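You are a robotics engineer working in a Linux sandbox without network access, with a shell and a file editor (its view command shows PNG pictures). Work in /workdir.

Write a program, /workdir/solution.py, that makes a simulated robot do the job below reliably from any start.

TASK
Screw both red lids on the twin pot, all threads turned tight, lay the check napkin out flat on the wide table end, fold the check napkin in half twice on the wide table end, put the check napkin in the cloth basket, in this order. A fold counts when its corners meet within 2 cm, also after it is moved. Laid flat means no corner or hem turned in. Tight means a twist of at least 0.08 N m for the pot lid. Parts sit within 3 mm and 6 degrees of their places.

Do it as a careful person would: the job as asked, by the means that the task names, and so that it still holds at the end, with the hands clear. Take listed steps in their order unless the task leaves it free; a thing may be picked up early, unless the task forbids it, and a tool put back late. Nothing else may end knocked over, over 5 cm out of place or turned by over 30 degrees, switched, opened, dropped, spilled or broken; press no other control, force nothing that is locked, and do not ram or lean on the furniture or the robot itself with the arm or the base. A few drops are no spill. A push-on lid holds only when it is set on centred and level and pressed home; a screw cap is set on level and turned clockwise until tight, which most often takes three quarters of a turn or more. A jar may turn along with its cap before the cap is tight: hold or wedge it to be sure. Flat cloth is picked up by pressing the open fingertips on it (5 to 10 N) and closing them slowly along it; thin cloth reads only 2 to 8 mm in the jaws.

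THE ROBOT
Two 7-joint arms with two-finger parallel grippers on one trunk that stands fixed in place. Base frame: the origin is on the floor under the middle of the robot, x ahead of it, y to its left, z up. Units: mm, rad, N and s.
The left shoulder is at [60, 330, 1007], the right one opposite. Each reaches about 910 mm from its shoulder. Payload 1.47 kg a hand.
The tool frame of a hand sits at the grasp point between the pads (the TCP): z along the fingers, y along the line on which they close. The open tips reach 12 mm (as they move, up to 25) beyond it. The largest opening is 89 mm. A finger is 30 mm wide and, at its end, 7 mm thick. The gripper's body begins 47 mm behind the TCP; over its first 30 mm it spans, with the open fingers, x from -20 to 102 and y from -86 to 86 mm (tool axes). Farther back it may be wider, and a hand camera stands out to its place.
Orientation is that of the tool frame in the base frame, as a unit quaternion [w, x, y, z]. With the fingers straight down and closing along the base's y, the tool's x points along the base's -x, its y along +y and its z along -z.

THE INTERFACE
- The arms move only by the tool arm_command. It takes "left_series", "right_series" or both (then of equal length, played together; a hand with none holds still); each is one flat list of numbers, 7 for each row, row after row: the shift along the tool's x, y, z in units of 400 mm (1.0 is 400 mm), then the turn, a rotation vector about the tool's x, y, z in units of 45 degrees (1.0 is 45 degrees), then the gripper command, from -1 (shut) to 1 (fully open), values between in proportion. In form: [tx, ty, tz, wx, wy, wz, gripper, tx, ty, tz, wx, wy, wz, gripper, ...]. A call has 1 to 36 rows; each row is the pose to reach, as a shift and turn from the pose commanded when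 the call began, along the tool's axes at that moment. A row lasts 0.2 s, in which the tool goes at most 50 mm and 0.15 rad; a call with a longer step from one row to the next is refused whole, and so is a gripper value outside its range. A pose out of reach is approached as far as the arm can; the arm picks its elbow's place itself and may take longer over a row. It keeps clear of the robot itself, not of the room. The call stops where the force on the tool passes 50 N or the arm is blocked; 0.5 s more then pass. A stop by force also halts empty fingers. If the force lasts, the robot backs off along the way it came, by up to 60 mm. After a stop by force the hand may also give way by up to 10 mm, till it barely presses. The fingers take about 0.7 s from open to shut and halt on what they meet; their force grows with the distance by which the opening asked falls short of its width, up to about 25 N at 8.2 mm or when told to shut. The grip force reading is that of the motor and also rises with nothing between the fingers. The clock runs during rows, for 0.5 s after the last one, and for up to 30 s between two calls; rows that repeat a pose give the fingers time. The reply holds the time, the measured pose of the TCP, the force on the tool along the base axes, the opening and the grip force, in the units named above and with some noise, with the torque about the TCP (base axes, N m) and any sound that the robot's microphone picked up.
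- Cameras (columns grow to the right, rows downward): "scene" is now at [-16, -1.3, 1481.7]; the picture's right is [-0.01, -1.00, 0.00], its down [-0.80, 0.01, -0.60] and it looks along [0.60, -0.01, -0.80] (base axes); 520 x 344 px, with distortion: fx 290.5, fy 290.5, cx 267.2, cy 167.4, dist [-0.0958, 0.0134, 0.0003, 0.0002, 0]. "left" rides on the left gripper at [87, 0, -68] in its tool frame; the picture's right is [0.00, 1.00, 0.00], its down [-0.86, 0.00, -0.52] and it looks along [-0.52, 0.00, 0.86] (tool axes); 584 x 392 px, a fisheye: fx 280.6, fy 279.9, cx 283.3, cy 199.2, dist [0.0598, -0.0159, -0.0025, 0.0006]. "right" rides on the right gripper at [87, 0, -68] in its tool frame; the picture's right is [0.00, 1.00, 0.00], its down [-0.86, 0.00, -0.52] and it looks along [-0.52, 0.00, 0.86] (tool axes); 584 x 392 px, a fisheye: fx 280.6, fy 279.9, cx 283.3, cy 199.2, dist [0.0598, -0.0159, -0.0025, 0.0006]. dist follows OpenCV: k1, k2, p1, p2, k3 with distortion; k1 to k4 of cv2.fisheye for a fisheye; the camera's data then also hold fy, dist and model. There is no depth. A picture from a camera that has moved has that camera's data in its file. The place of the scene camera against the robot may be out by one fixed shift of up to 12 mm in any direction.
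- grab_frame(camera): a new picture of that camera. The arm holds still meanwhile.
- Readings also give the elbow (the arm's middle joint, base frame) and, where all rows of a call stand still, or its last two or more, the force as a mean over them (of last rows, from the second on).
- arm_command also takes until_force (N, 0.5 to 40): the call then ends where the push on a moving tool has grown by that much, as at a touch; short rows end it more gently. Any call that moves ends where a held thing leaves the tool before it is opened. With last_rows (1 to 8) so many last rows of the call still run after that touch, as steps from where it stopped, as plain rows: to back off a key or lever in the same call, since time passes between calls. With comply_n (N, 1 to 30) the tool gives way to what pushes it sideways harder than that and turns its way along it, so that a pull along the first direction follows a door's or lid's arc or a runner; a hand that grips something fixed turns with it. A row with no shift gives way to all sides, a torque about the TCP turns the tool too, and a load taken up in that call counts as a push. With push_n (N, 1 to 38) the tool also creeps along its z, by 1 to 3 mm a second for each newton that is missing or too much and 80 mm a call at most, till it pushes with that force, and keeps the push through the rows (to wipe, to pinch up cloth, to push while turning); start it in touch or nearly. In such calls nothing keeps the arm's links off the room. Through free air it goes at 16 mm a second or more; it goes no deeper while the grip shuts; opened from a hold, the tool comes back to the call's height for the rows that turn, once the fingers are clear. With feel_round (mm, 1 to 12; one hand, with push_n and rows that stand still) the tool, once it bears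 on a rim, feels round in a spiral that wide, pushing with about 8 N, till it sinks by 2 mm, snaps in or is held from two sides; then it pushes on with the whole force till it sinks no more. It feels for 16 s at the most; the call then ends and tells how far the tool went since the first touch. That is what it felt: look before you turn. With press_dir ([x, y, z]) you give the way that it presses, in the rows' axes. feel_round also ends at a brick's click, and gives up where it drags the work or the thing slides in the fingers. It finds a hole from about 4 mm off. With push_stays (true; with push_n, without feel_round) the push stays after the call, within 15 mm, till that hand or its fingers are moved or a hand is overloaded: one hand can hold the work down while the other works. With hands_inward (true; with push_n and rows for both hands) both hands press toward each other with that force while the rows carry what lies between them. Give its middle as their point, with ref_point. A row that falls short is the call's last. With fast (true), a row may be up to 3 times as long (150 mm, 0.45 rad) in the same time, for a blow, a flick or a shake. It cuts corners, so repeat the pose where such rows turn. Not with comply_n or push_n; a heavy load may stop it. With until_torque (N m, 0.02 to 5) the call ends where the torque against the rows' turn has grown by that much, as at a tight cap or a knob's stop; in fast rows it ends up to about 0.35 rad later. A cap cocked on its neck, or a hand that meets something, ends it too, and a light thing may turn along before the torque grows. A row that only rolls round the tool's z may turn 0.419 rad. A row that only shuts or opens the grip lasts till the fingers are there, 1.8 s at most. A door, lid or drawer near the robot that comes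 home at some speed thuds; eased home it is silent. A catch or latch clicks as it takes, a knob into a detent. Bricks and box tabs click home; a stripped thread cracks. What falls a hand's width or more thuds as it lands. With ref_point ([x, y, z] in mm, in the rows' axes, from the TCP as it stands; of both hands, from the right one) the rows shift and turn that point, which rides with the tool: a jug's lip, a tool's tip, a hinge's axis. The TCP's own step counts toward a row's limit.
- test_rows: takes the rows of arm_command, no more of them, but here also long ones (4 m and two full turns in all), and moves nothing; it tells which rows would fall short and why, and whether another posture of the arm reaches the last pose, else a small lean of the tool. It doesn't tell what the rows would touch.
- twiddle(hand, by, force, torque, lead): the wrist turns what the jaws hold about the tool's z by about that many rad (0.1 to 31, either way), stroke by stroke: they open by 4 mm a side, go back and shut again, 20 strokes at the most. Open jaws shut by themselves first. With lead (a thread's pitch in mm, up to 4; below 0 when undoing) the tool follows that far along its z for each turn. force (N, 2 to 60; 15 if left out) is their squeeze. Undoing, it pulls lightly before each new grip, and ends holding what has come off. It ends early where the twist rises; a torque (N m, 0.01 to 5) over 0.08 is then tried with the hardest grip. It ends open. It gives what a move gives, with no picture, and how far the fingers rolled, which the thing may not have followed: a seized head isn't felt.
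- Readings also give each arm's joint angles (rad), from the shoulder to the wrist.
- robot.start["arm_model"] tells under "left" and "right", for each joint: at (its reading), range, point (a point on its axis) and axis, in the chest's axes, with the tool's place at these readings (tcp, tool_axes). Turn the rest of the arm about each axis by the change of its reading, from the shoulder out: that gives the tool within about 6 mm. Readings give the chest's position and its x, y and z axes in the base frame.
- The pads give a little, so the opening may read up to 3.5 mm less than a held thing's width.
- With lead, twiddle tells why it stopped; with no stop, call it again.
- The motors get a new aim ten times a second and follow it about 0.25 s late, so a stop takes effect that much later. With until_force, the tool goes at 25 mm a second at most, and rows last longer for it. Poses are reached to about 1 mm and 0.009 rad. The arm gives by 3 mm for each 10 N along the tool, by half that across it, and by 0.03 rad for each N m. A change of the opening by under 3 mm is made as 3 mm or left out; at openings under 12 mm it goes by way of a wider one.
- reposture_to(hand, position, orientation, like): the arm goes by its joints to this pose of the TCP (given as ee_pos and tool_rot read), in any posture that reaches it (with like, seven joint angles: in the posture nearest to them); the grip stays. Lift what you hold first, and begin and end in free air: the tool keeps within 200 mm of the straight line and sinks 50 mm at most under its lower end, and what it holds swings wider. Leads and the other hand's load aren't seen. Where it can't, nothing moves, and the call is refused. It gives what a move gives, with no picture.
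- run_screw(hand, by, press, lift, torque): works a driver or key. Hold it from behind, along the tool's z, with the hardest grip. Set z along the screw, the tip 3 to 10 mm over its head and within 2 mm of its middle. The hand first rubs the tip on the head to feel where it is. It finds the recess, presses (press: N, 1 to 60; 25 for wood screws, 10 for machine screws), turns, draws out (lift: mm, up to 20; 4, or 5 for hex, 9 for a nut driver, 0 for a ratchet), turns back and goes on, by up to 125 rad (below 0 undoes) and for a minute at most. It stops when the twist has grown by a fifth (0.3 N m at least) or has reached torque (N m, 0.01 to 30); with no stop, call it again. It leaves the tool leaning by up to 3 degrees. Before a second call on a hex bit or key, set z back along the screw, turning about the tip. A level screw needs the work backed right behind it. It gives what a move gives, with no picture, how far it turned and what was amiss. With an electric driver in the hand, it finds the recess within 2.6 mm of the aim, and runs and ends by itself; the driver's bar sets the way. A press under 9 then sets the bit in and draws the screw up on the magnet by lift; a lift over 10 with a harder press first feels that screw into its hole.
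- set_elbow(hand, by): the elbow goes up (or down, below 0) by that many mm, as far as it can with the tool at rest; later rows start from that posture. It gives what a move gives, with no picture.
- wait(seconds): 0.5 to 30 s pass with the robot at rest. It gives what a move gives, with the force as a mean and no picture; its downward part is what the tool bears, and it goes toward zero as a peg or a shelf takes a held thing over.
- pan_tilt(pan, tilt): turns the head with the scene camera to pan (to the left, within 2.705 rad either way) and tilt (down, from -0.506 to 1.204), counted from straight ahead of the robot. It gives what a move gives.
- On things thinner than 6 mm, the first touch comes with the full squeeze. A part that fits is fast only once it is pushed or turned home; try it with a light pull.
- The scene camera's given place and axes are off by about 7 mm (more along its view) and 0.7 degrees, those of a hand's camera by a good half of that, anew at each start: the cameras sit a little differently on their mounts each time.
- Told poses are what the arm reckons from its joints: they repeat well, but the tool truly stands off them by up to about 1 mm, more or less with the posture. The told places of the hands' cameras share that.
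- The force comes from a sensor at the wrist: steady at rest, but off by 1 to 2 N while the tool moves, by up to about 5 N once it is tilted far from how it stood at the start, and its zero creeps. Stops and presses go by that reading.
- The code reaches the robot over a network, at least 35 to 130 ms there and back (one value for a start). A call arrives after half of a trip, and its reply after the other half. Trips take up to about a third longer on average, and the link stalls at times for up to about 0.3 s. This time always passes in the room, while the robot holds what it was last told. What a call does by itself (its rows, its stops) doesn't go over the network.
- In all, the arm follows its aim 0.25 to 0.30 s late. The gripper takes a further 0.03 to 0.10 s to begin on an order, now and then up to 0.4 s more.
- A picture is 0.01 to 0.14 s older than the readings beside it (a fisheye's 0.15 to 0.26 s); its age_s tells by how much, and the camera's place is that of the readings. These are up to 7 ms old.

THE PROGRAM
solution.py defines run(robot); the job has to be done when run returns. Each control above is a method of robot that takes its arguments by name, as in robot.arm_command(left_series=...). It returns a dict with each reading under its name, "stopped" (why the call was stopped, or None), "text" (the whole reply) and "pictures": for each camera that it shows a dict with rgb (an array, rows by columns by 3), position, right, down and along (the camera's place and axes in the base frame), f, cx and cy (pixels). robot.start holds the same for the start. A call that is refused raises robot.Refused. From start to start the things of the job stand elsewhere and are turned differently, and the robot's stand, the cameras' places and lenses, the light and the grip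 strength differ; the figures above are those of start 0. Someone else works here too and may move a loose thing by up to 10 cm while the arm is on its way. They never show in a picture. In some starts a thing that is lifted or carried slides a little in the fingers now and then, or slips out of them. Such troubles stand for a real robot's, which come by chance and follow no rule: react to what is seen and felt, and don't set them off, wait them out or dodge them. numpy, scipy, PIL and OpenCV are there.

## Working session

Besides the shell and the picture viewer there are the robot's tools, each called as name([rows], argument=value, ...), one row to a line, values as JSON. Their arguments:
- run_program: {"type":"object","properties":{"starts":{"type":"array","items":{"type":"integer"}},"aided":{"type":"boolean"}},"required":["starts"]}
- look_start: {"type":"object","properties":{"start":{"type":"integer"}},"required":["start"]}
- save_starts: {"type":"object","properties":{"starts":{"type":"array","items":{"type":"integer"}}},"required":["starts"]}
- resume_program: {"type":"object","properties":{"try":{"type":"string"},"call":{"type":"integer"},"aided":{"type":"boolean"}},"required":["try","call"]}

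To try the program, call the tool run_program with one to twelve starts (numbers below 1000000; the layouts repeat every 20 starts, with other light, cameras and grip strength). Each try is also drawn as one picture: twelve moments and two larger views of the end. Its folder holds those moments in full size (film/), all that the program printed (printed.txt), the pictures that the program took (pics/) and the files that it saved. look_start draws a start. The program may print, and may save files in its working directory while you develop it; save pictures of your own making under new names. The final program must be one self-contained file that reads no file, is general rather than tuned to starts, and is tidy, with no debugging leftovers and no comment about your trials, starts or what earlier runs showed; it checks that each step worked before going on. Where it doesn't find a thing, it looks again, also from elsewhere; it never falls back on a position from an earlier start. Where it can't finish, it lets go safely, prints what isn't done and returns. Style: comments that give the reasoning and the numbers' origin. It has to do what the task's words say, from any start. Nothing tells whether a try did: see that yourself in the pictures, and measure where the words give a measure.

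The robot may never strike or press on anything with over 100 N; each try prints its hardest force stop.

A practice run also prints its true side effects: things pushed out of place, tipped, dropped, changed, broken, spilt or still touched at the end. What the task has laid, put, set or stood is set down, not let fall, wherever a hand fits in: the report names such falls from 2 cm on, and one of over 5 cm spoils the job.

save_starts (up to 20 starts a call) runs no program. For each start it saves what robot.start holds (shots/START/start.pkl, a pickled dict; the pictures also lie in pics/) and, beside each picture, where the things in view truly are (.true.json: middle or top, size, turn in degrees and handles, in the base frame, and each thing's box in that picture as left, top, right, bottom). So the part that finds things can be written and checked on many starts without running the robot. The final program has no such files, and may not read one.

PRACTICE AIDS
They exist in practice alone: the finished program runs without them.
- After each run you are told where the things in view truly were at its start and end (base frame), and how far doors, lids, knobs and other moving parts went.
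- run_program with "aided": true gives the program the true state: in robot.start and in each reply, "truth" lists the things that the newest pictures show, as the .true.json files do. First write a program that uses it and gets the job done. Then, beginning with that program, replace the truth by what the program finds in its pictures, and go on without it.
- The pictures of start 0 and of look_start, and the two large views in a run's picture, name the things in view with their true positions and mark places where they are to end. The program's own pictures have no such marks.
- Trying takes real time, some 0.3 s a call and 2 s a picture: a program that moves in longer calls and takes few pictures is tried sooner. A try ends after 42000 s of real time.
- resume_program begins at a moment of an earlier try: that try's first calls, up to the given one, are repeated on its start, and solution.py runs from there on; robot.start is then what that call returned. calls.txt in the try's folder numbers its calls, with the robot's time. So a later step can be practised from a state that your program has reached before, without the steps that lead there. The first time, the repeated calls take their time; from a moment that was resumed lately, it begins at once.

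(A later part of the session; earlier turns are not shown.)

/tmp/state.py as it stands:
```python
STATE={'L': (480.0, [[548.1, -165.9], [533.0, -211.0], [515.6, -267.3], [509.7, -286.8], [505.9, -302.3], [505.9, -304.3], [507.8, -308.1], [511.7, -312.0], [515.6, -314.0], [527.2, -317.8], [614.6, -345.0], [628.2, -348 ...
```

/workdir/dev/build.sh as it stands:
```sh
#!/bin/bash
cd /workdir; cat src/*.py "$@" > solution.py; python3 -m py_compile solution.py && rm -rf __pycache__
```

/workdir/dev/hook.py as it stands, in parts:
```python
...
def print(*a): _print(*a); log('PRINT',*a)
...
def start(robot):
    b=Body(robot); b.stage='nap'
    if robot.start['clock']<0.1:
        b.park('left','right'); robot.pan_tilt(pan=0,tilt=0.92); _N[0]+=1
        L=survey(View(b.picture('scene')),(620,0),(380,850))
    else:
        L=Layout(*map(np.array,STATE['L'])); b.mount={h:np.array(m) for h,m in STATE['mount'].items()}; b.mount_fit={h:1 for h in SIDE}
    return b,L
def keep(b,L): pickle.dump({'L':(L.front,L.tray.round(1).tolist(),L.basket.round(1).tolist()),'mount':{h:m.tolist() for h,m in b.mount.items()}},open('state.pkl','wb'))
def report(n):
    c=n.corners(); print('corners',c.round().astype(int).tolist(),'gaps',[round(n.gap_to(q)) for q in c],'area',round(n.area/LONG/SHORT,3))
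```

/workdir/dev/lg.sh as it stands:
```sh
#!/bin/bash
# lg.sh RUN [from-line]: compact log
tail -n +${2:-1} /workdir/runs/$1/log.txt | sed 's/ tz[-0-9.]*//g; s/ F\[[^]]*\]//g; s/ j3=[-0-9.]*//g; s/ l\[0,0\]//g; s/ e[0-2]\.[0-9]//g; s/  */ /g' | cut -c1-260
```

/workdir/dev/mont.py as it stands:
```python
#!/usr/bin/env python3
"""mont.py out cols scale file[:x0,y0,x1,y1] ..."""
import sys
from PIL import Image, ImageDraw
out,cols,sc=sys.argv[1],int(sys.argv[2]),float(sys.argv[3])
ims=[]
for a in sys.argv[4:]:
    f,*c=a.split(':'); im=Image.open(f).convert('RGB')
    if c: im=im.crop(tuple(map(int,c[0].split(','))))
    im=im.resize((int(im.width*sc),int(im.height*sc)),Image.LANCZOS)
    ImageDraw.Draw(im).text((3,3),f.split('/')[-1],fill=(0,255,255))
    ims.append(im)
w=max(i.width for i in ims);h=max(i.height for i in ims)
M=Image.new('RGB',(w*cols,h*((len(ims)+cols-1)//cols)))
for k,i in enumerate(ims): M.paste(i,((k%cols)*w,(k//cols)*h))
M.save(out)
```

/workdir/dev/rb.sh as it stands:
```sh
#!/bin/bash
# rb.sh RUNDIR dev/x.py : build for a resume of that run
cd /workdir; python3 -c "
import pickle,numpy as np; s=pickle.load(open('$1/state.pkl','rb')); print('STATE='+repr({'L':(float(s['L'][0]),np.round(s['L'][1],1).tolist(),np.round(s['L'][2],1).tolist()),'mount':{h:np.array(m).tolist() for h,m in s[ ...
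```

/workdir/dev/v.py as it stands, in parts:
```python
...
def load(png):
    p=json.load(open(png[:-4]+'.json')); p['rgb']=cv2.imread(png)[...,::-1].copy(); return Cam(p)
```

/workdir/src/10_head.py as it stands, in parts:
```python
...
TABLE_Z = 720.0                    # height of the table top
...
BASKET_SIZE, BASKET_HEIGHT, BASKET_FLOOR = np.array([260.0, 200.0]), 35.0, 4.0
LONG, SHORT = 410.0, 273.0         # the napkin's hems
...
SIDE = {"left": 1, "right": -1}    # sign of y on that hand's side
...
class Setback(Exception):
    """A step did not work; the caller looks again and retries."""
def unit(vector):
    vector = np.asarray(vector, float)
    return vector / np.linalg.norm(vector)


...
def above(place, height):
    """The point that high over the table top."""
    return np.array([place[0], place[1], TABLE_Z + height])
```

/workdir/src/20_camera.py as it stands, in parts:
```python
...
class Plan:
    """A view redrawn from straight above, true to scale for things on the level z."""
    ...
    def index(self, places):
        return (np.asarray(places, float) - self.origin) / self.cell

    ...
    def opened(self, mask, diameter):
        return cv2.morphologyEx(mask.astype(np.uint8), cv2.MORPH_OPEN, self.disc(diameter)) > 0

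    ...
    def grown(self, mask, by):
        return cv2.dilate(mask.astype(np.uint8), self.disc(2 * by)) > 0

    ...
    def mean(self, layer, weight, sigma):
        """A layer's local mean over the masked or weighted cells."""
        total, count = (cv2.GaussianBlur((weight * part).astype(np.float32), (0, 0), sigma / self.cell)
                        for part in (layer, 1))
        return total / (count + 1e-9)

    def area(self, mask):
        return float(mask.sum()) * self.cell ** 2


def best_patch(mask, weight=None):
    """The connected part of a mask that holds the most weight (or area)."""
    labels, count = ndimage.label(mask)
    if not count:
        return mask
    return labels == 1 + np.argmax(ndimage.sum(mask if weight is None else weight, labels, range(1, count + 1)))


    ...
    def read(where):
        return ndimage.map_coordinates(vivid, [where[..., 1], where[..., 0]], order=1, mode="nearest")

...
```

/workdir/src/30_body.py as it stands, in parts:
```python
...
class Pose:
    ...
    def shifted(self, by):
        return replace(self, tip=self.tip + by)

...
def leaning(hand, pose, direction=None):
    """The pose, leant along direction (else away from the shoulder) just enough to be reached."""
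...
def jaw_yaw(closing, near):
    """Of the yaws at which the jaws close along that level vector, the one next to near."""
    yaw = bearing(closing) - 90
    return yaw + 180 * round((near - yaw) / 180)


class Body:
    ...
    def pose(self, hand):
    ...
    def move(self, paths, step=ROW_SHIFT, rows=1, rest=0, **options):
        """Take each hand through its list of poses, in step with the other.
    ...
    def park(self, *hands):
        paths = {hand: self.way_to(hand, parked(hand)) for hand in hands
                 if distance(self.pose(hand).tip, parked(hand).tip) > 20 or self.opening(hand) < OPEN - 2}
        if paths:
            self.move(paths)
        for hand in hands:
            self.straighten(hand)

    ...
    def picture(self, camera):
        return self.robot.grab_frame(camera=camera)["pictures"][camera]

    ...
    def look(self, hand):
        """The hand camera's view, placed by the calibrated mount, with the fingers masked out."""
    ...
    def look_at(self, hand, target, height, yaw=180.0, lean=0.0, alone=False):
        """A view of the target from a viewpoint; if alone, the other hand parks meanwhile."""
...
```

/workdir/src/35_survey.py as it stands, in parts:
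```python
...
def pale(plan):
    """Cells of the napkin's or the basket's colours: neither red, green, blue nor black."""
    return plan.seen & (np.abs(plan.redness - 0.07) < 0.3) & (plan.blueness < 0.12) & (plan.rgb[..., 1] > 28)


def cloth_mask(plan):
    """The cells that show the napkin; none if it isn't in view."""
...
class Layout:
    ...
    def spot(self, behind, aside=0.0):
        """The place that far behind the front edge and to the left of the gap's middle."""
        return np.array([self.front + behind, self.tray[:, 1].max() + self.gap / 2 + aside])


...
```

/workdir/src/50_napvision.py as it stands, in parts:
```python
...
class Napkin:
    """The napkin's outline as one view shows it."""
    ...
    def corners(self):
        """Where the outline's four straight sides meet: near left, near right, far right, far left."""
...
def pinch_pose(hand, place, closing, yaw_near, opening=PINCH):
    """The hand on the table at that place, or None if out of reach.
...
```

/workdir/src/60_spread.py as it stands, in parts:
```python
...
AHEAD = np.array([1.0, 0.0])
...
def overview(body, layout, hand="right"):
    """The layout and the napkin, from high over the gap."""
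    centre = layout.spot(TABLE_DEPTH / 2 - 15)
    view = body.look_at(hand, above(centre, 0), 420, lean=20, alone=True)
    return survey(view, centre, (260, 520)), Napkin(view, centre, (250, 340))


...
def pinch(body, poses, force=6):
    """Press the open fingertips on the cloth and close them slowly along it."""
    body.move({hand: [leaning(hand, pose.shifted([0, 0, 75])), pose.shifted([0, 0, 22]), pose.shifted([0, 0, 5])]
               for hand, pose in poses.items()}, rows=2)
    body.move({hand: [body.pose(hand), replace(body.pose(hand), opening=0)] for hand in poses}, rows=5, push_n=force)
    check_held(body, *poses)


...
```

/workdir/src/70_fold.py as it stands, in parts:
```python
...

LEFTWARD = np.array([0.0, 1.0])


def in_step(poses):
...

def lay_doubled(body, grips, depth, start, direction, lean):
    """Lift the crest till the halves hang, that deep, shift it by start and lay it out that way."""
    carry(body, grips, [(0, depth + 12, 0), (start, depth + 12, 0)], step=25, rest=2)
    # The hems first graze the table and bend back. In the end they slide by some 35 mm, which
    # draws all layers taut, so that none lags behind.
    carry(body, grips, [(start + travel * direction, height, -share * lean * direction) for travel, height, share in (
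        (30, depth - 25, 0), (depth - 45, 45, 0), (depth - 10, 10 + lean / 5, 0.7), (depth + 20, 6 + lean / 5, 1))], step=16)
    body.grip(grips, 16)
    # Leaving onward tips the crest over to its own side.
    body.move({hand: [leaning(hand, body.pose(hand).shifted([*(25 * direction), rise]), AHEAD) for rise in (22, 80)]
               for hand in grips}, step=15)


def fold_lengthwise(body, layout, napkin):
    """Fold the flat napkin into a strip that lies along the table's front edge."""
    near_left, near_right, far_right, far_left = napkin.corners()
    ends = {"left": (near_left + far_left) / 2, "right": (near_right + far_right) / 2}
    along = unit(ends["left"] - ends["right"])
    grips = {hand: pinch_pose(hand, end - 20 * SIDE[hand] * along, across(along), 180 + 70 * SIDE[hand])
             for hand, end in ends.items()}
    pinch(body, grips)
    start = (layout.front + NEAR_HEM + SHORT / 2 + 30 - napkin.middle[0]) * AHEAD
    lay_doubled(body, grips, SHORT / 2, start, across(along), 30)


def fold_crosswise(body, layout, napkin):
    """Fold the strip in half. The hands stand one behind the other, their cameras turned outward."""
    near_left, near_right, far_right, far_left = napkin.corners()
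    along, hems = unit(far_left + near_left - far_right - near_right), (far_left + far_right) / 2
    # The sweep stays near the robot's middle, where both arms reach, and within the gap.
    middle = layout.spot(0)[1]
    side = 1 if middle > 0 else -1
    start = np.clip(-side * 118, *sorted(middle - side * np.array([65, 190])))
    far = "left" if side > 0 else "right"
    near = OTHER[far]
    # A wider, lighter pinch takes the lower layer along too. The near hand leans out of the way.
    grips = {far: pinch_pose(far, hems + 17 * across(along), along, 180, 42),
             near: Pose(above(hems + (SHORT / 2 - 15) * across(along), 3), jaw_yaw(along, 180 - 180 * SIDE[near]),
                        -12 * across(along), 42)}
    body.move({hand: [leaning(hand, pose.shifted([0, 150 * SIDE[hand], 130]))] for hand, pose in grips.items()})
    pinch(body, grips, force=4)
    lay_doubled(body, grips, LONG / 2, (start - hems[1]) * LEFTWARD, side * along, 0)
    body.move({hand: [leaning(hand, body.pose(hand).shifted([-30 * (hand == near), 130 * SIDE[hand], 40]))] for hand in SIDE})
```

resume_program(try="026_start9", call=68, aided=true)

```text
start 9: the program ran to its end; ended at 201 s after 15 calls; force stops 0; side effects: none; picture: runs/029_start9/film.png
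truly, at the start (base frame, mm): twin pot middle [683.0, -279.0, 759.0], turned -107.0 degrees; pot lid middle [595.0, -206.0, 731.0], turned -107.0 degrees; pot lid middle [569.0, -292.0, 731.0], turned -107.0 degrees; check napkin middle [681.0, 71.0, 739.0], its own corners [[618.0, 124.0, 724.0], [660.0, -10.0, 731.0], [633.0, -40.0, 738.0], [725.0, 144.0, 721.0]], 30% lying open; wide table end top [665.0, 50.0, 720.0], turned 90.0 degrees; cloth basket top [616.0, 481.0, 724.0], turned -97.0 degrees; dish cloth middle [581.0, -551.0, 723.0], its own corners [[644.0, -607.0, 721.0], [645.0, -600.0, 723.0], [642.0, -600.0, 724.0], [639.0, -605.0, 725.0]], 27% lying open; food container middle [760.0, -540.0, 746.0], turned 94.0 degrees
truly, at the end (base frame, mm): twin pot middle [683.0, -279.0, 759.0], turned -107.0 degrees; pot lid middle [595.0, -206.0, 731.0], turned -107.0 degrees; pot lid middle [569.0, -292.0, 731.0], turned -107.0 degrees; check napkin middle [587.0, 77.0, 723.0], its own corners [[651.0, -24.0, 722.0], [648.0, -26.0, 721.0], [655.0, -26.0, 721.0], [652.0, -11.0, 724.0]], 26% lying open; wide table end top [665.0, 50.0, 720.0], turned 90.0 degrees; cloth basket top [616.0, 481.0, 724.0], turned -97.0 degrees; cloth basket middle [616.0, 481.0, 737.0], turned -97.0 degrees
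corners [[515, 179], [516, -32], [657, -26], [655, 184]] gaps [4, 3, 5, 4] area 0.266
```

```bash
cd /workdir && dev/lg.sh 029_start9 | grep -v pic; python3 dev/mont.py /tmp/m.png 3 1.0 $(for f in runs/029_start9/pics/*left.png $(ls runs/029_start9/pics/*right.png|tail -1); do echo $f:20,60,480,392; done)
```

```text
#1 t=182.4 L[638,-36,184] y180 l[4,0] op2.7 R[533,-37,185] y360 l[16,0] op2.4 | [[646,-49,721],[643,-58,721],[650,-58,721],[643,-32,728]] top919 o0.09
#3 t=183.9 L[639,18,153] y181 op2.7 R[536,18,153] y360 l[12,0] op2.4 | [[644,-54,722],[644,-59,721],[655,-66,721],[647,-31,723]] top886 o0.12
#5 t=185.7 L[638,72,97] y181 l[-1,0] op2.7 R[533,72,96] y361 l[12,0] op2.4 | [[644,-51,722],[645,-56,721],[653,-64,721],[648,-29,722]] top829 o0.18
#7 t=187.4 L[639,128,42] y181 op2.7 R[535,128,42] y360 l[12,0] op2.4 | [[645,-48,721],[645,-53,721],[652,-57,721],[649,-28,722]] top775 o0.23
#9 t=188.8 L[640,167,10] y181 e4.0 op2.7 R[534,166,7] y360 l[12,0] op2.4 | [[651,-24,722],[648,-26,722],[655,-26,721],[652,-11,725]] top742 o0.25
#11 t=190.8 L[639,167,10] y181 op16.0 R[533,166,5] y361 l[11,0] op16.3 | [[651,-24,722],[648,-26,721],[655,-26,721],[652,-11,724]] top743 o0.26
#12 t=192.7 L[638,192,86] y181 l[0,1] e4.6 op16.0 R[534,191,85] y361 l[11,0] op16.3 | [[651,-24,722],[648,-26,721],[655,-26,721],[652,-11,724]] top739 o0.26
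#13 t=194.3 L[638,323,126] y181 l[0,1] op16.0 R[503,61,126] y361 l[12,0] op16.3 | [[651,-24,722],[648,-26,721],[655,-26,721],[652,-11,724]] top739 o0.26
#14 t=200.5 R[590,97,303] y180 l[20,0] op88.7 L[350,440,239] y180 op86.4 | [[651,-24,722],[648,-26,721],[655,-26,721],[652,-11,724]] top739 o0.26
PRINT corners [[515, 179], [516, -32], [657, -26], [655, 184]] gaps [4, 3, 5, 4] area 0.266
```

View /tmp/m.png

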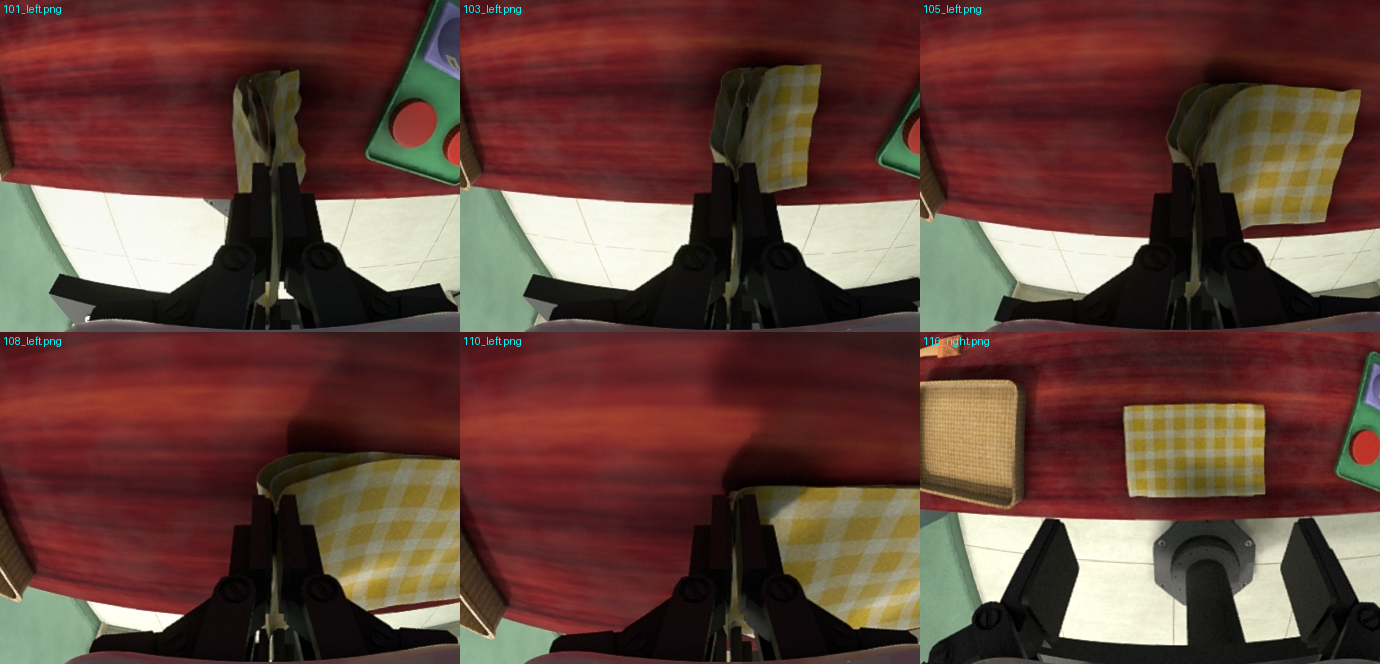

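```bash
cd /workdir; tail -4 runs/029_start9/calls.txt; python3 - <<'E'
import json,glob
for k in range(20):
    T={}
    for f in glob.glob(f'shots/{k}/pics/*.true.json'):
        d=json.load(open(f)); d=d if isinstance(d,list) else d.get('things',d)
        for t in d: T.setdefault(t['name'],[]).append(t)
    def g(n,key):
        for t in T.get(n,[]):
            if key in t: return [int(v) for v in t[key][:2]],int(t.get('yaw',0))
    print(k,'table',g('wide table end','top'),'basket',g('cloth basket','top'),'tray',g('pot tray','centre'),'pot',g('twin pot','centre'),'nap',g('check napkin','centre'))
print(sorted(T))
E
```

```text
80 192.7 s arm_command
81 194.3 s arm_command
82 200.5 s arm_command
83 200.5 s grab_frame
0 table ([565, 0], 90) basket ([538, 342], -94) tray None pot ([602, -281], -98) nap ([581, 20], 0)
1 table ([715, -100], 90) basket ([667, 238], -89) tray None pot ([733, -419], -90) nap ([731, -79], 0)
2 table ([515, 50], 90) basket ([478, 394], -101) tray ([483, -234], -95) pot ([538, -239], -95) nap ([531, 70], 0)
3 table ([665, 0], 90) basket ([609, 397], -94) tray None pot ([687, -292], -94) nap ([681, 21], 0)
4 table ([565, 100], 90) basket ([519, 438], -85) tray None pot ([580, -205], -86) nap ([581, 120], 0)
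5 table ([565, 50], 90) basket ([500, 425], -94) tray ([539, -239], -90) pot ([594, -239], -90) nap ([581, 70], 0)
6 table ([615, -100], 90) basket ([566, 297], -86) tray None pot ([631, -406], -96) nap ([631, -80], 0)
7 table ([665, 0], 90) basket ([643, 409], -89) tray None pot ([690, -310], -90) nap ([681, 21], 0)
8 table ([565, 0], 90) basket ([515, 438], -93) tray None pot ([583, -296], -85) nap ([581, 20], 0)
9 table ([665, 50], 90) basket ([616, 481], -97) tray None pot ([683, -279], -107) nap ([681, 71], 0)
10 table ([565, 0], 90) basket ([530, 392], -89) tray ([533, -324], -79) pot ([587, -313], -79) nap ([581, 20], 0)
11 table ([615, 0], 90) basket ([590, 350], -92) tray ([583, -286], -86) pot ([638, -282], -86) nap ([631, 20], 0)
12 table ([565, 0], 90) basket ([530, 357], -83) tray ([536, -291], -93) pot ([591, -294], -93) nap ([581, 20], 0)
13 table ([515, 0], 90) basket ([476, 331], -88) tray ([481, -326], -87) pot ([536, -323], -87) nap ([531, 20], 0)
14 table ([615, 0], 90) basket ([589, 376], -87) tray ([585, -287], -87) pot ([640, -284], -87) nap ([631, 20], 0)
15 table ([615, 0], 90) basket ([571, 359], -87) tray None pot ([638, -285], -85) nap ([631, 20], 0)
16 table ([515, 100], 90) basket ([443, 497], -91) tray ([478, -197], -86) pot ([533, -192], -86) nap ([531, 120], 0)
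17 table ([615, 0], 90) basket ([578, 404], -100) tray ([588, -309], -83) pot ([642, -302], -83) nap ([631, 20], 0)
18 table ([615, 50], 90) basket ([560, 464], -91) tray None pot ([635, -241], -77) nap ([631, 70], 0)
19 table ([565, -50], 90) basket ([511, 367], -84) tray ([535, -360], -90) pot ([590, -360], -90) nap ([581, -30], 0)
['check napkin', 'cloth basket', 'pot lid', 'pot tray', 'twin pot', 'wide table end']
```

```bash
cd /workdir && python3 - <<'E'
s=open('src/70_fold.py').read()
a=s.index("def lay_doubled"); b=s.index("def fold_lengthwise")
s=s[:a]+'''def leave_crest(body, hands, onward):
    """Let go of the crest and rise; leaving onward tips it over to its own side."""
    body.grip(hands, 16)
    body.move({hand: [leaning(hand, body.pose(hand).shifted([*onward, rise]), AHEAD) for rise in (22, 80)]
               for hand in hands}, step=15)


def lay_doubled(body, grips, depth, start, direction, lean):
    """Lift the crest till the halves hang, that deep, shift it by start and lay it out that way."""
    carry(body, grips, [(0, depth + 12, 0), (start, depth + 8, 0)], step=25, rest=2)
    # Hems that land steeply buckle and tuck under, so they graze the table at 1 in 2 and bend back.
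    # In the end they slide, which draws all layers taut.
    carry(body, grips, [(start + share * (depth + DRAG) * direction, height, -share ** 2 * lean * direction)
                        for share, height in ((0.22, depth - 20), (0.43, depth - 52), (0.85, depth / 5), (1, 6 + lean / 5))],
          step=16)
    leave_crest(body, grips, 25 * direction)


'''+s[b:]
s=s.replace("LEFTWARD = np.array([0.0, 1.0])\n","LEFTWARD = np.array([0.0, 1.0])\nDRAG = 55.0    # a lay is this much longer than what hangs\n")
s=s.replace("NEAR_HEM + SHORT / 2 + 30 - napkin","NEAR_HEM + 15 + SHORT / 2 + DRAG - napkin")
s=s.replace("np.clip(-side * 118, *sorted(middle - side * np.array([65, 190])))","np.clip(-side * 130, *sorted(middle - side * np.array([90, 185])))")
open('src/70_fold.py','w').write(s)
E
cat > src/80_basket.py <<'E'


# ---------------------------------------------------------------- the basket

def find_basket(body, layout):
    """The basket's middle and its long axis, pointing left, from its rim seen from above."""
    guess = layout.basket.mean(0)
    plan = Plan(body.look_at("left", above(guess, BASKET_HEIGHT), 330, lean=15), guess, (190, 250), TABLE_Z + BASKET_HEIGHT)
    tan = pale(plan) & (plan.blueness < -0.22) & ~plan.grown(cloth_mask(plan), 6) & (plan.xy[..., 0] > layout.front - 10)
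    tan = best_patch(plan.opened(ndimage.binary_fill_holes(tan), 40))
    if plan.area(tan) < 0.8 * BASKET_SIZE.prod():
        raise Setback("the basket is not in full view")
    box = cv2.boxPoints(cv2.minAreaRect(plan.xy[tan].astype(np.float32))).astype(float)
    axis = unit(max(box[1] - box[0], box[2] - box[1], key=np.linalg.norm))
    return box.mean(0), axis * np.sign(axis[1])


def put_in_basket(body, layout, napkin, side):
    """Take the folded napkin by its crest, which lies toward that side, and lay it in the basket."""
    middle, axis = find_basket(body, layout)
    near_left, near_right, far_right, far_left = napkin.corners()
    onward = side * unit(near_left + far_left - near_right - far_right)
    crest = (near_left + far_left if side > 0 else near_right + far_right) / 2
    grip = pinch_pose("left", crest - 14 * onward, onward, 180, 44)
    pinch(body, {"left": grip}, force=3)
    # The near wall's rim sweeps the hems back, and they slip off it as the crest nears the far wall.
    wall = middle - 126 * axis
    held = {"left": replace(grip, yaw=jaw_yaw(axis, 180), lean=(0.0, 0.0))}
    carry(body, {"left": grip}, [(0, 80, 0)], step=25)
    carry(body, held, [(0, LONG / 2 + 10, 0), (wall - 45 * axis - grip.tip[:2], LONG / 2, 0)], step=25)
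    carry(body, held, [(wall + travel * axis - grip.tip[:2], height, 0)
                       for travel, height in ((60, 195), (130, 140), (190, 60), (222, 13))], step=16)
    leave_crest(body, ["left"], 8 * axis)
E
cat > dev/n5.py <<'E'
_carry=carry
def carry(b,*a,**k):
    _carry(b,*a,**k); b.picture('left')
def run(robot):
    b,L=start(robot); keep(b,L)
    n=Napkin(b.look('right'),L.spot(165),(250,340)); b.park('right')
    put_in_basket(b,L,n,1)
    b.look_at('left',above(L.basket.mean(0),0),300,lean=15)
E
dev/rb.sh runs/029_start9 dev/n5.py
```

```text
(no output)
```

resume_program(try="029_start9", call=83, aided=true)

```text
start 9: the program ran to its end; ended at 234 s after 16 calls; force stops 0; side effects: none; picture: runs/030_start9/film.png
truly, at the start (base frame, mm): twin pot middle [683.0, -279.0, 759.0], turned -107.0 degrees; pot lid middle [595.0, -206.0, 731.0], turned -107.0 degrees; pot lid middle [569.0, -292.0, 731.0], turned -107.0 degrees; check napkin middle [681.0, 71.0, 739.0], its own corners [[618.0, 124.0, 724.0], [660.0, -10.0, 731.0], [633.0, -40.0, 738.0], [725.0, 144.0, 721.0]], 30% lying open; wide table end top [665.0, 50.0, 720.0], turned 90.0 degrees; cloth basket top [616.0, 481.0, 724.0], turned -97.0 degrees; dish cloth middle [581.0, -551.0, 723.0], its own corners [[644.0, -607.0, 721.0], [645.0, -600.0, 723.0], [642.0, -600.0, 724.0], [639.0, -605.0, 725.0]], 27% lying open; food container middle [760.0, -540.0, 746.0], turned 94.0 degrees
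truly, at the end (base frame, mm): twin pot middle [683.0, -279.0, 759.0], turned -107.0 degrees; pot lid middle [595.0, -206.0, 731.0], turned -107.0 degrees; pot lid middle [569.0, -292.0, 731.0], turned -107.0 degrees; check napkin middle [621.0, 498.0, 727.0], its own corners [[679.0, 393.0, 728.0], [663.0, 391.0, 725.0], [686.0, 398.0, 727.0], [681.0, 402.0, 728.0]], 26% lying open; wide table end top [665.0, 50.0, 720.0], turned 90.0 degrees; cloth basket top [616.0, 481.0, 724.0], turned -97.0 degrees; cloth basket middle [616.0, 481.0, 737.0], turned -97.0 degrees; pastry brush middle [795.0, 590.0, 726.0], turned -94.0 degrees; dish cloth middle [581.0, -551.0, 723.0], its own corners [[644.0, -607.0, 721.0], [645.0, -600.0, 723.0], [642.0, -600.0, 724.0], [639.0, -605.0, 725.0]], 27% lying open; pot tray middle [630.0, -263.0, 726.0], turned -107.0 degrees
```

```bash
cd /workdir && dev/lg.sh 030_start9 | grep -v pic; python3 dev/mont.py /tmp/m.png 3 1.0 $(for f in runs/030_start9/pics/*left.png; do echo $f:50,40,510,392; done)
```

```text
#2 t=205.9 R[351,-439,241] y180 op88.7 | [[651,-24,722],[648,-26,721],[655,-26,721],[652,-11,724]] top739 o0.26
#3 t=208.3 L[590,439,251] y180 l[15,0] op86.4 | [[651,-24,722],[648,-26,721],[655,-26,721],[652,-11,724]] top739 o0.26
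#5 t=211.4 L[586,166,6] y180 op43.5 | [[651,-24,722],[648,-26,721],[655,-26,721],[652,-11,724]] top739 o0.26
#6 t=219.4 L[588,165,6] y180 l[1,0] op3.7 {'push_n': 3} | [[651,-20,722],[648,-22,722],[658,-16,721],[653,-6,724]] top748 o0.25
#7 t=220.7 L[585,168,78] y180 op2.7 | [[653,16,723],[651,13,723],[661,20,722],[654,29,724]] top812 o0.21
#9 t=223.8 L[596,312,205] y173 op2.7 | [[665,337,730],[649,329,726],[671,327,743],[663,337,737]] top939 o0.06
#11 t=229.3 L[631,579,15] y173 op2.7 | [[679,393,728],[663,391,725],[686,398,727],[681,402,727]] top752 o0.24
#13 t=230.3 L[630,578,13] y173 op16.0 | [[679,393,728],[663,391,725],[686,398,727],[681,402,727]] top748 o0.25
#14 t=232.1 L[631,586,94] y173 op16.0 | [[679,393,728],[663,391,725],[686,398,727],[681,402,728]] top739 o0.26
#15 t=234.1 L[587,439,187] y180 l[15,0] op88.7 | [[679,393,728],[663,391,725],[686,398,727],[681,402,728]] top739 o0.26
```

View /tmp/m.png

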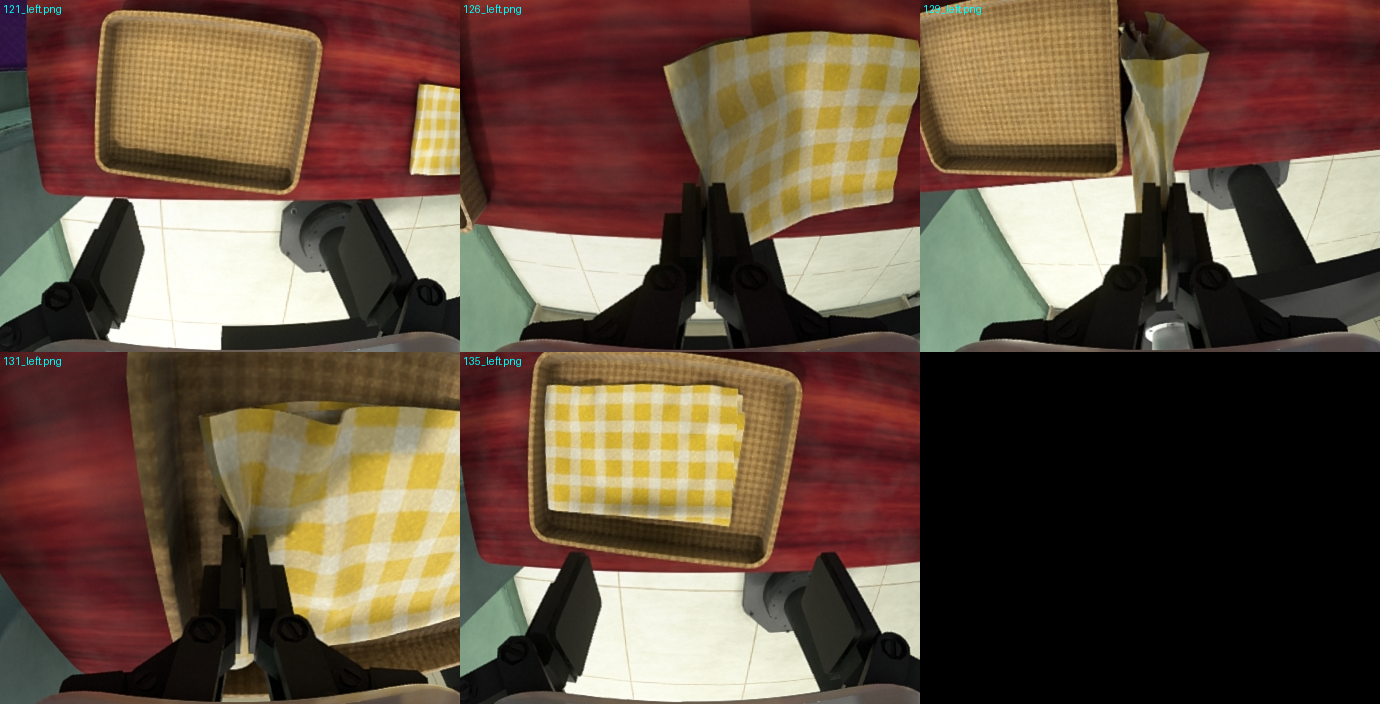

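```bash
cd /workdir; python3 - <<'E'
s=open('src/80_basket.py').read()
a=s.index("def put_in_basket")
s=s[:a]+'''def put_in_basket(body, layout, napkin):
    """Take the folded napkin by the middle of its crest and draw it over the rim into the basket.

    Kept low, the layers lie on each other all the way; hanging free, they would slip apart."""
    middle, axis = find_basket(body, layout)
    near_left, near_right, far_right, far_left = napkin.corners()
    onward = unit(near_left + far_left - near_right - far_right)
    grip = pinch_pose("left", (near_left + far_left) / 2 - 14 * onward, onward, 180, 44)
    pinch(body, {"left": grip}, force=3)
    wall = middle - 126 * axis - grip.tip[:2]
    held = {"left": replace(grip, yaw=jaw_yaw(axis, 180), lean=(0.0, 0.0))}
    carry(body, held, [(wall + travel * axis, height, 0)
                       for travel, height in ((-35, 62), (90, 62), (180, 35), (222, 13))], step=16)
    leave_crest(body, ["left"], 8 * axis)
'''
open('src/80_basket.py','w').write(s)
E
cat > dev/n5.py <<'E'
def run(robot):
    b,L=start(robot); keep(b,L)
    grips={h:b.pose(h) for h in SIDE}
    grips={h:replace(p,lean=np.subtract(p.lean,(14,0))) for h,p in grips.items()}
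    D=205
    carry(b,grips,[(t*LEFTWARD,h,0) for t,h in ((57,D-20),(112,D-52),(221,41))],step=16)
    for t,h in ((260,12),(280,12),(300,8)): carry(b,grips,[(t*LEFTWARD,h,0)],step=16)
    leave_crest(b,grips,25*LEFTWARD)
    b.move({hand: [leaning(hand, b.pose(hand).shifted([-30 * (hand == 'right'), 130 * SIDE[hand], 40]))] for hand in SIDE})
    L,n=overview(b,L); report(n); b.park('right')
    put_in_basket(b,L,n)
    b.look_at('left',above(L.basket.mean(0),0),300,lean=15)
E
dev/rb.sh runs/026_start9 dev/n5.py
```

```text
(no output)
```

resume_program(try="026_start9", call=68, aided=true)

```text
start 9: the program ran to its end; ended at 224 s after 19 calls; force stops 0; side effects: none; picture: runs/031_start9/film.png
truly, at the start (base frame, mm): twin pot middle [683.0, -279.0, 759.0], turned -107.0 degrees; pot lid middle [595.0, -206.0, 731.0], turned -107.0 degrees; pot lid middle [569.0, -292.0, 731.0], turned -107.0 degrees; check napkin middle [681.0, 71.0, 739.0], its own corners [[618.0, 124.0, 724.0], [660.0, -10.0, 731.0], [633.0, -40.0, 738.0], [725.0, 144.0, 721.0]], 30% lying open; wide table end top [665.0, 50.0, 720.0], turned 90.0 degrees; cloth basket top [616.0, 481.0, 724.0], turned -97.0 degrees; dish cloth middle [581.0, -551.0, 723.0], its own corners [[644.0, -607.0, 721.0], [645.0, -600.0, 723.0], [642.0, -600.0, 724.0], [639.0, -605.0, 725.0]], 27% lying open; food container middle [760.0, -540.0, 746.0], turned 94.0 degrees
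truly, at the end (base frame, mm): twin pot middle [683.0, -279.0, 759.0], turned -107.0 degrees; pot lid middle [595.0, -206.0, 731.0], turned -107.0 degrees; pot lid middle [569.0, -292.0, 731.0], turned -107.0 degrees; check napkin middle [610.0, 496.0, 727.0], its own corners [[657.0, 385.0, 728.0], [650.0, 385.0, 727.0], [665.0, 394.0, 726.0], [660.0, 392.0, 727.0]], 26% lying open; wide table end top [665.0, 50.0, 720.0], turned 90.0 degrees; cloth basket top [616.0, 482.0, 724.0], turned -97.0 degrees; cloth basket middle [616.0, 482.0, 737.0], turned -97.0 degrees; pastry brush middle [795.0, 590.0, 726.0], turned -94.0 degrees; dish cloth middle [581.0, -551.0, 723.0], its own corners [[644.0, -607.0, 721.0], [645.0, -600.0, 723.0], [642.0, -600.0, 724.0], [639.0, -605.0, 725.0]], 27% lying open; pot tray middle [630.0, -263.0, 726.0], turned -107.0 degrees
corners [[518, 222], [516, 8], [657, 12], [656, 223]] gaps [3, 4, 4, 4] area 0.266
```

```bash
cd /workdir && dev/lg.sh 031_start9 | grep -v pic
```

```text
#1 t=185.0 L[639,128,40] y180 op2.7 R[534,127,41] y360 l[12,0] op2.4 | [[644,-50,721],[644,-54,721],[650,-58,721],[646,-34,723]] top774 o0.23
#2 t=186.8 L[638,167,13] y181 op2.7 R[534,166,13] y361 l[12,0] op2.4 | [[650,-23,722],[648,-25,721],[655,-26,721],[652,-10,725]] top747 o0.25
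#3 t=187.8 L[638,187,12] y180 op2.7 R[533,187,11] y361 l[12,0] op2.4 | [[651,-3,722],[648,-5,722],[655,-6,722],[652,11,725]] top745 o0.25
#4 t=188.8 L[639,206,10] y181 op2.7 R[535,206,8] y361 l[12,0] op2.4 | [[651,16,722],[648,13,722],[655,13,722],[652,29,725]] top743 o0.25
#5 t=190.0 L[639,206,8] y181 op16.0 R[534,206,8] y360 l[12,0] op16.3 | [[651,16,722],[648,13,721],[655,13,721],[652,29,725]] top741 o0.26
#6 t=192.0 L[638,231,88] y181 op16.0 R[535,231,88] y360 l[14,0] op16.3 | [[651,16,722],[648,13,721],[655,13,721],[652,29,725]] top738 o0.26
#7 t=193.5 L[638,361,128] y181 op16.0 R[504,101,128] y360 l[14,0] op16.3 | [[651,16,722],[648,13,721],[655,13,721],[652,29,725]] top738 o0.26
#8 t=199.5 R[589,97,303] y180 l[20,0] op88.7 L[351,440,240] y180 op88.7 | [[651,16,722],[648,13,721],[655,13,721],[652,29,725]] top738 o0.26
PRINT corners [[518, 222], [516, 8], [657, 12], [656, 223]] gaps [3, 4, 4, 4] area 0.266
#10 t=204.1 R[352,-441,241] y180 op88.7 | [[651,16,722],[648,13,721],[655,13,721],[652,29,725]] top738 o0.26
#11 t=206.5 L[579,431,252] y180 l[15,0] op88.7 | [[651,16,722],[648,13,721],[655,13,721],[652,29,725]] top738 o0.26
#13 t=209.4 L[587,209,5] y180 op43.5 | [[651,16,722],[648,13,722],[655,13,721],[652,29,725]] top738 o0.26
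#14 t=213.2 L[589,208,7] y180 e3.6 op2.0 {'push_n': 3} | [[650,23,724],[646,21,723],[656,28,725],[652,37,725]] top750 o0.24
#15 t=218.8 L[628,579,12] y173 e3.1 op2.0 | [[657,384,728],[650,384,727],[665,393,726],[660,391,727]] top750 o0.25
#16 t=219.8 L[627,579,10] y173 op16.0 | [[657,384,728],[650,384,727],[665,393,726],[660,391,727]] top747 o0.25
#17 t=221.6 L[628,587,90] y173 op16.0 | [[657,385,728],[650,385,727],[665,394,726],[660,392,727]] top746 o0.26
#18 t=223.8 L[577,433,188] y180 l[15,0] op88.7 | [[657,385,728],[650,385,727],[665,394,726],[660,392,727]] top746 o0.26
```

```bash
cd /workdir; ls; ls src dev
```

```text
dev
pics
runs
shots
solution.py
src
start0
dev:
base.py
build.sh
cal.py
cal2.py
col.py
e1.py
e10.py
e2.py
e3.py
e4.py
e5.py
e6.py
e7.py
e8.py
e9.py
hook.py
lg.sh
mk.sh
mont.py
n1.py
n2.py
n3.py
n4.py
n5.py
rb.sh
s1.py
sv.py
t.py
v.py

src:
10_head.py
20_camera.py
30_body.py
35_survey.py
40_lidvision.py
50_napvision.py
60_spread.py
70_fold.py
80_basket.py
```

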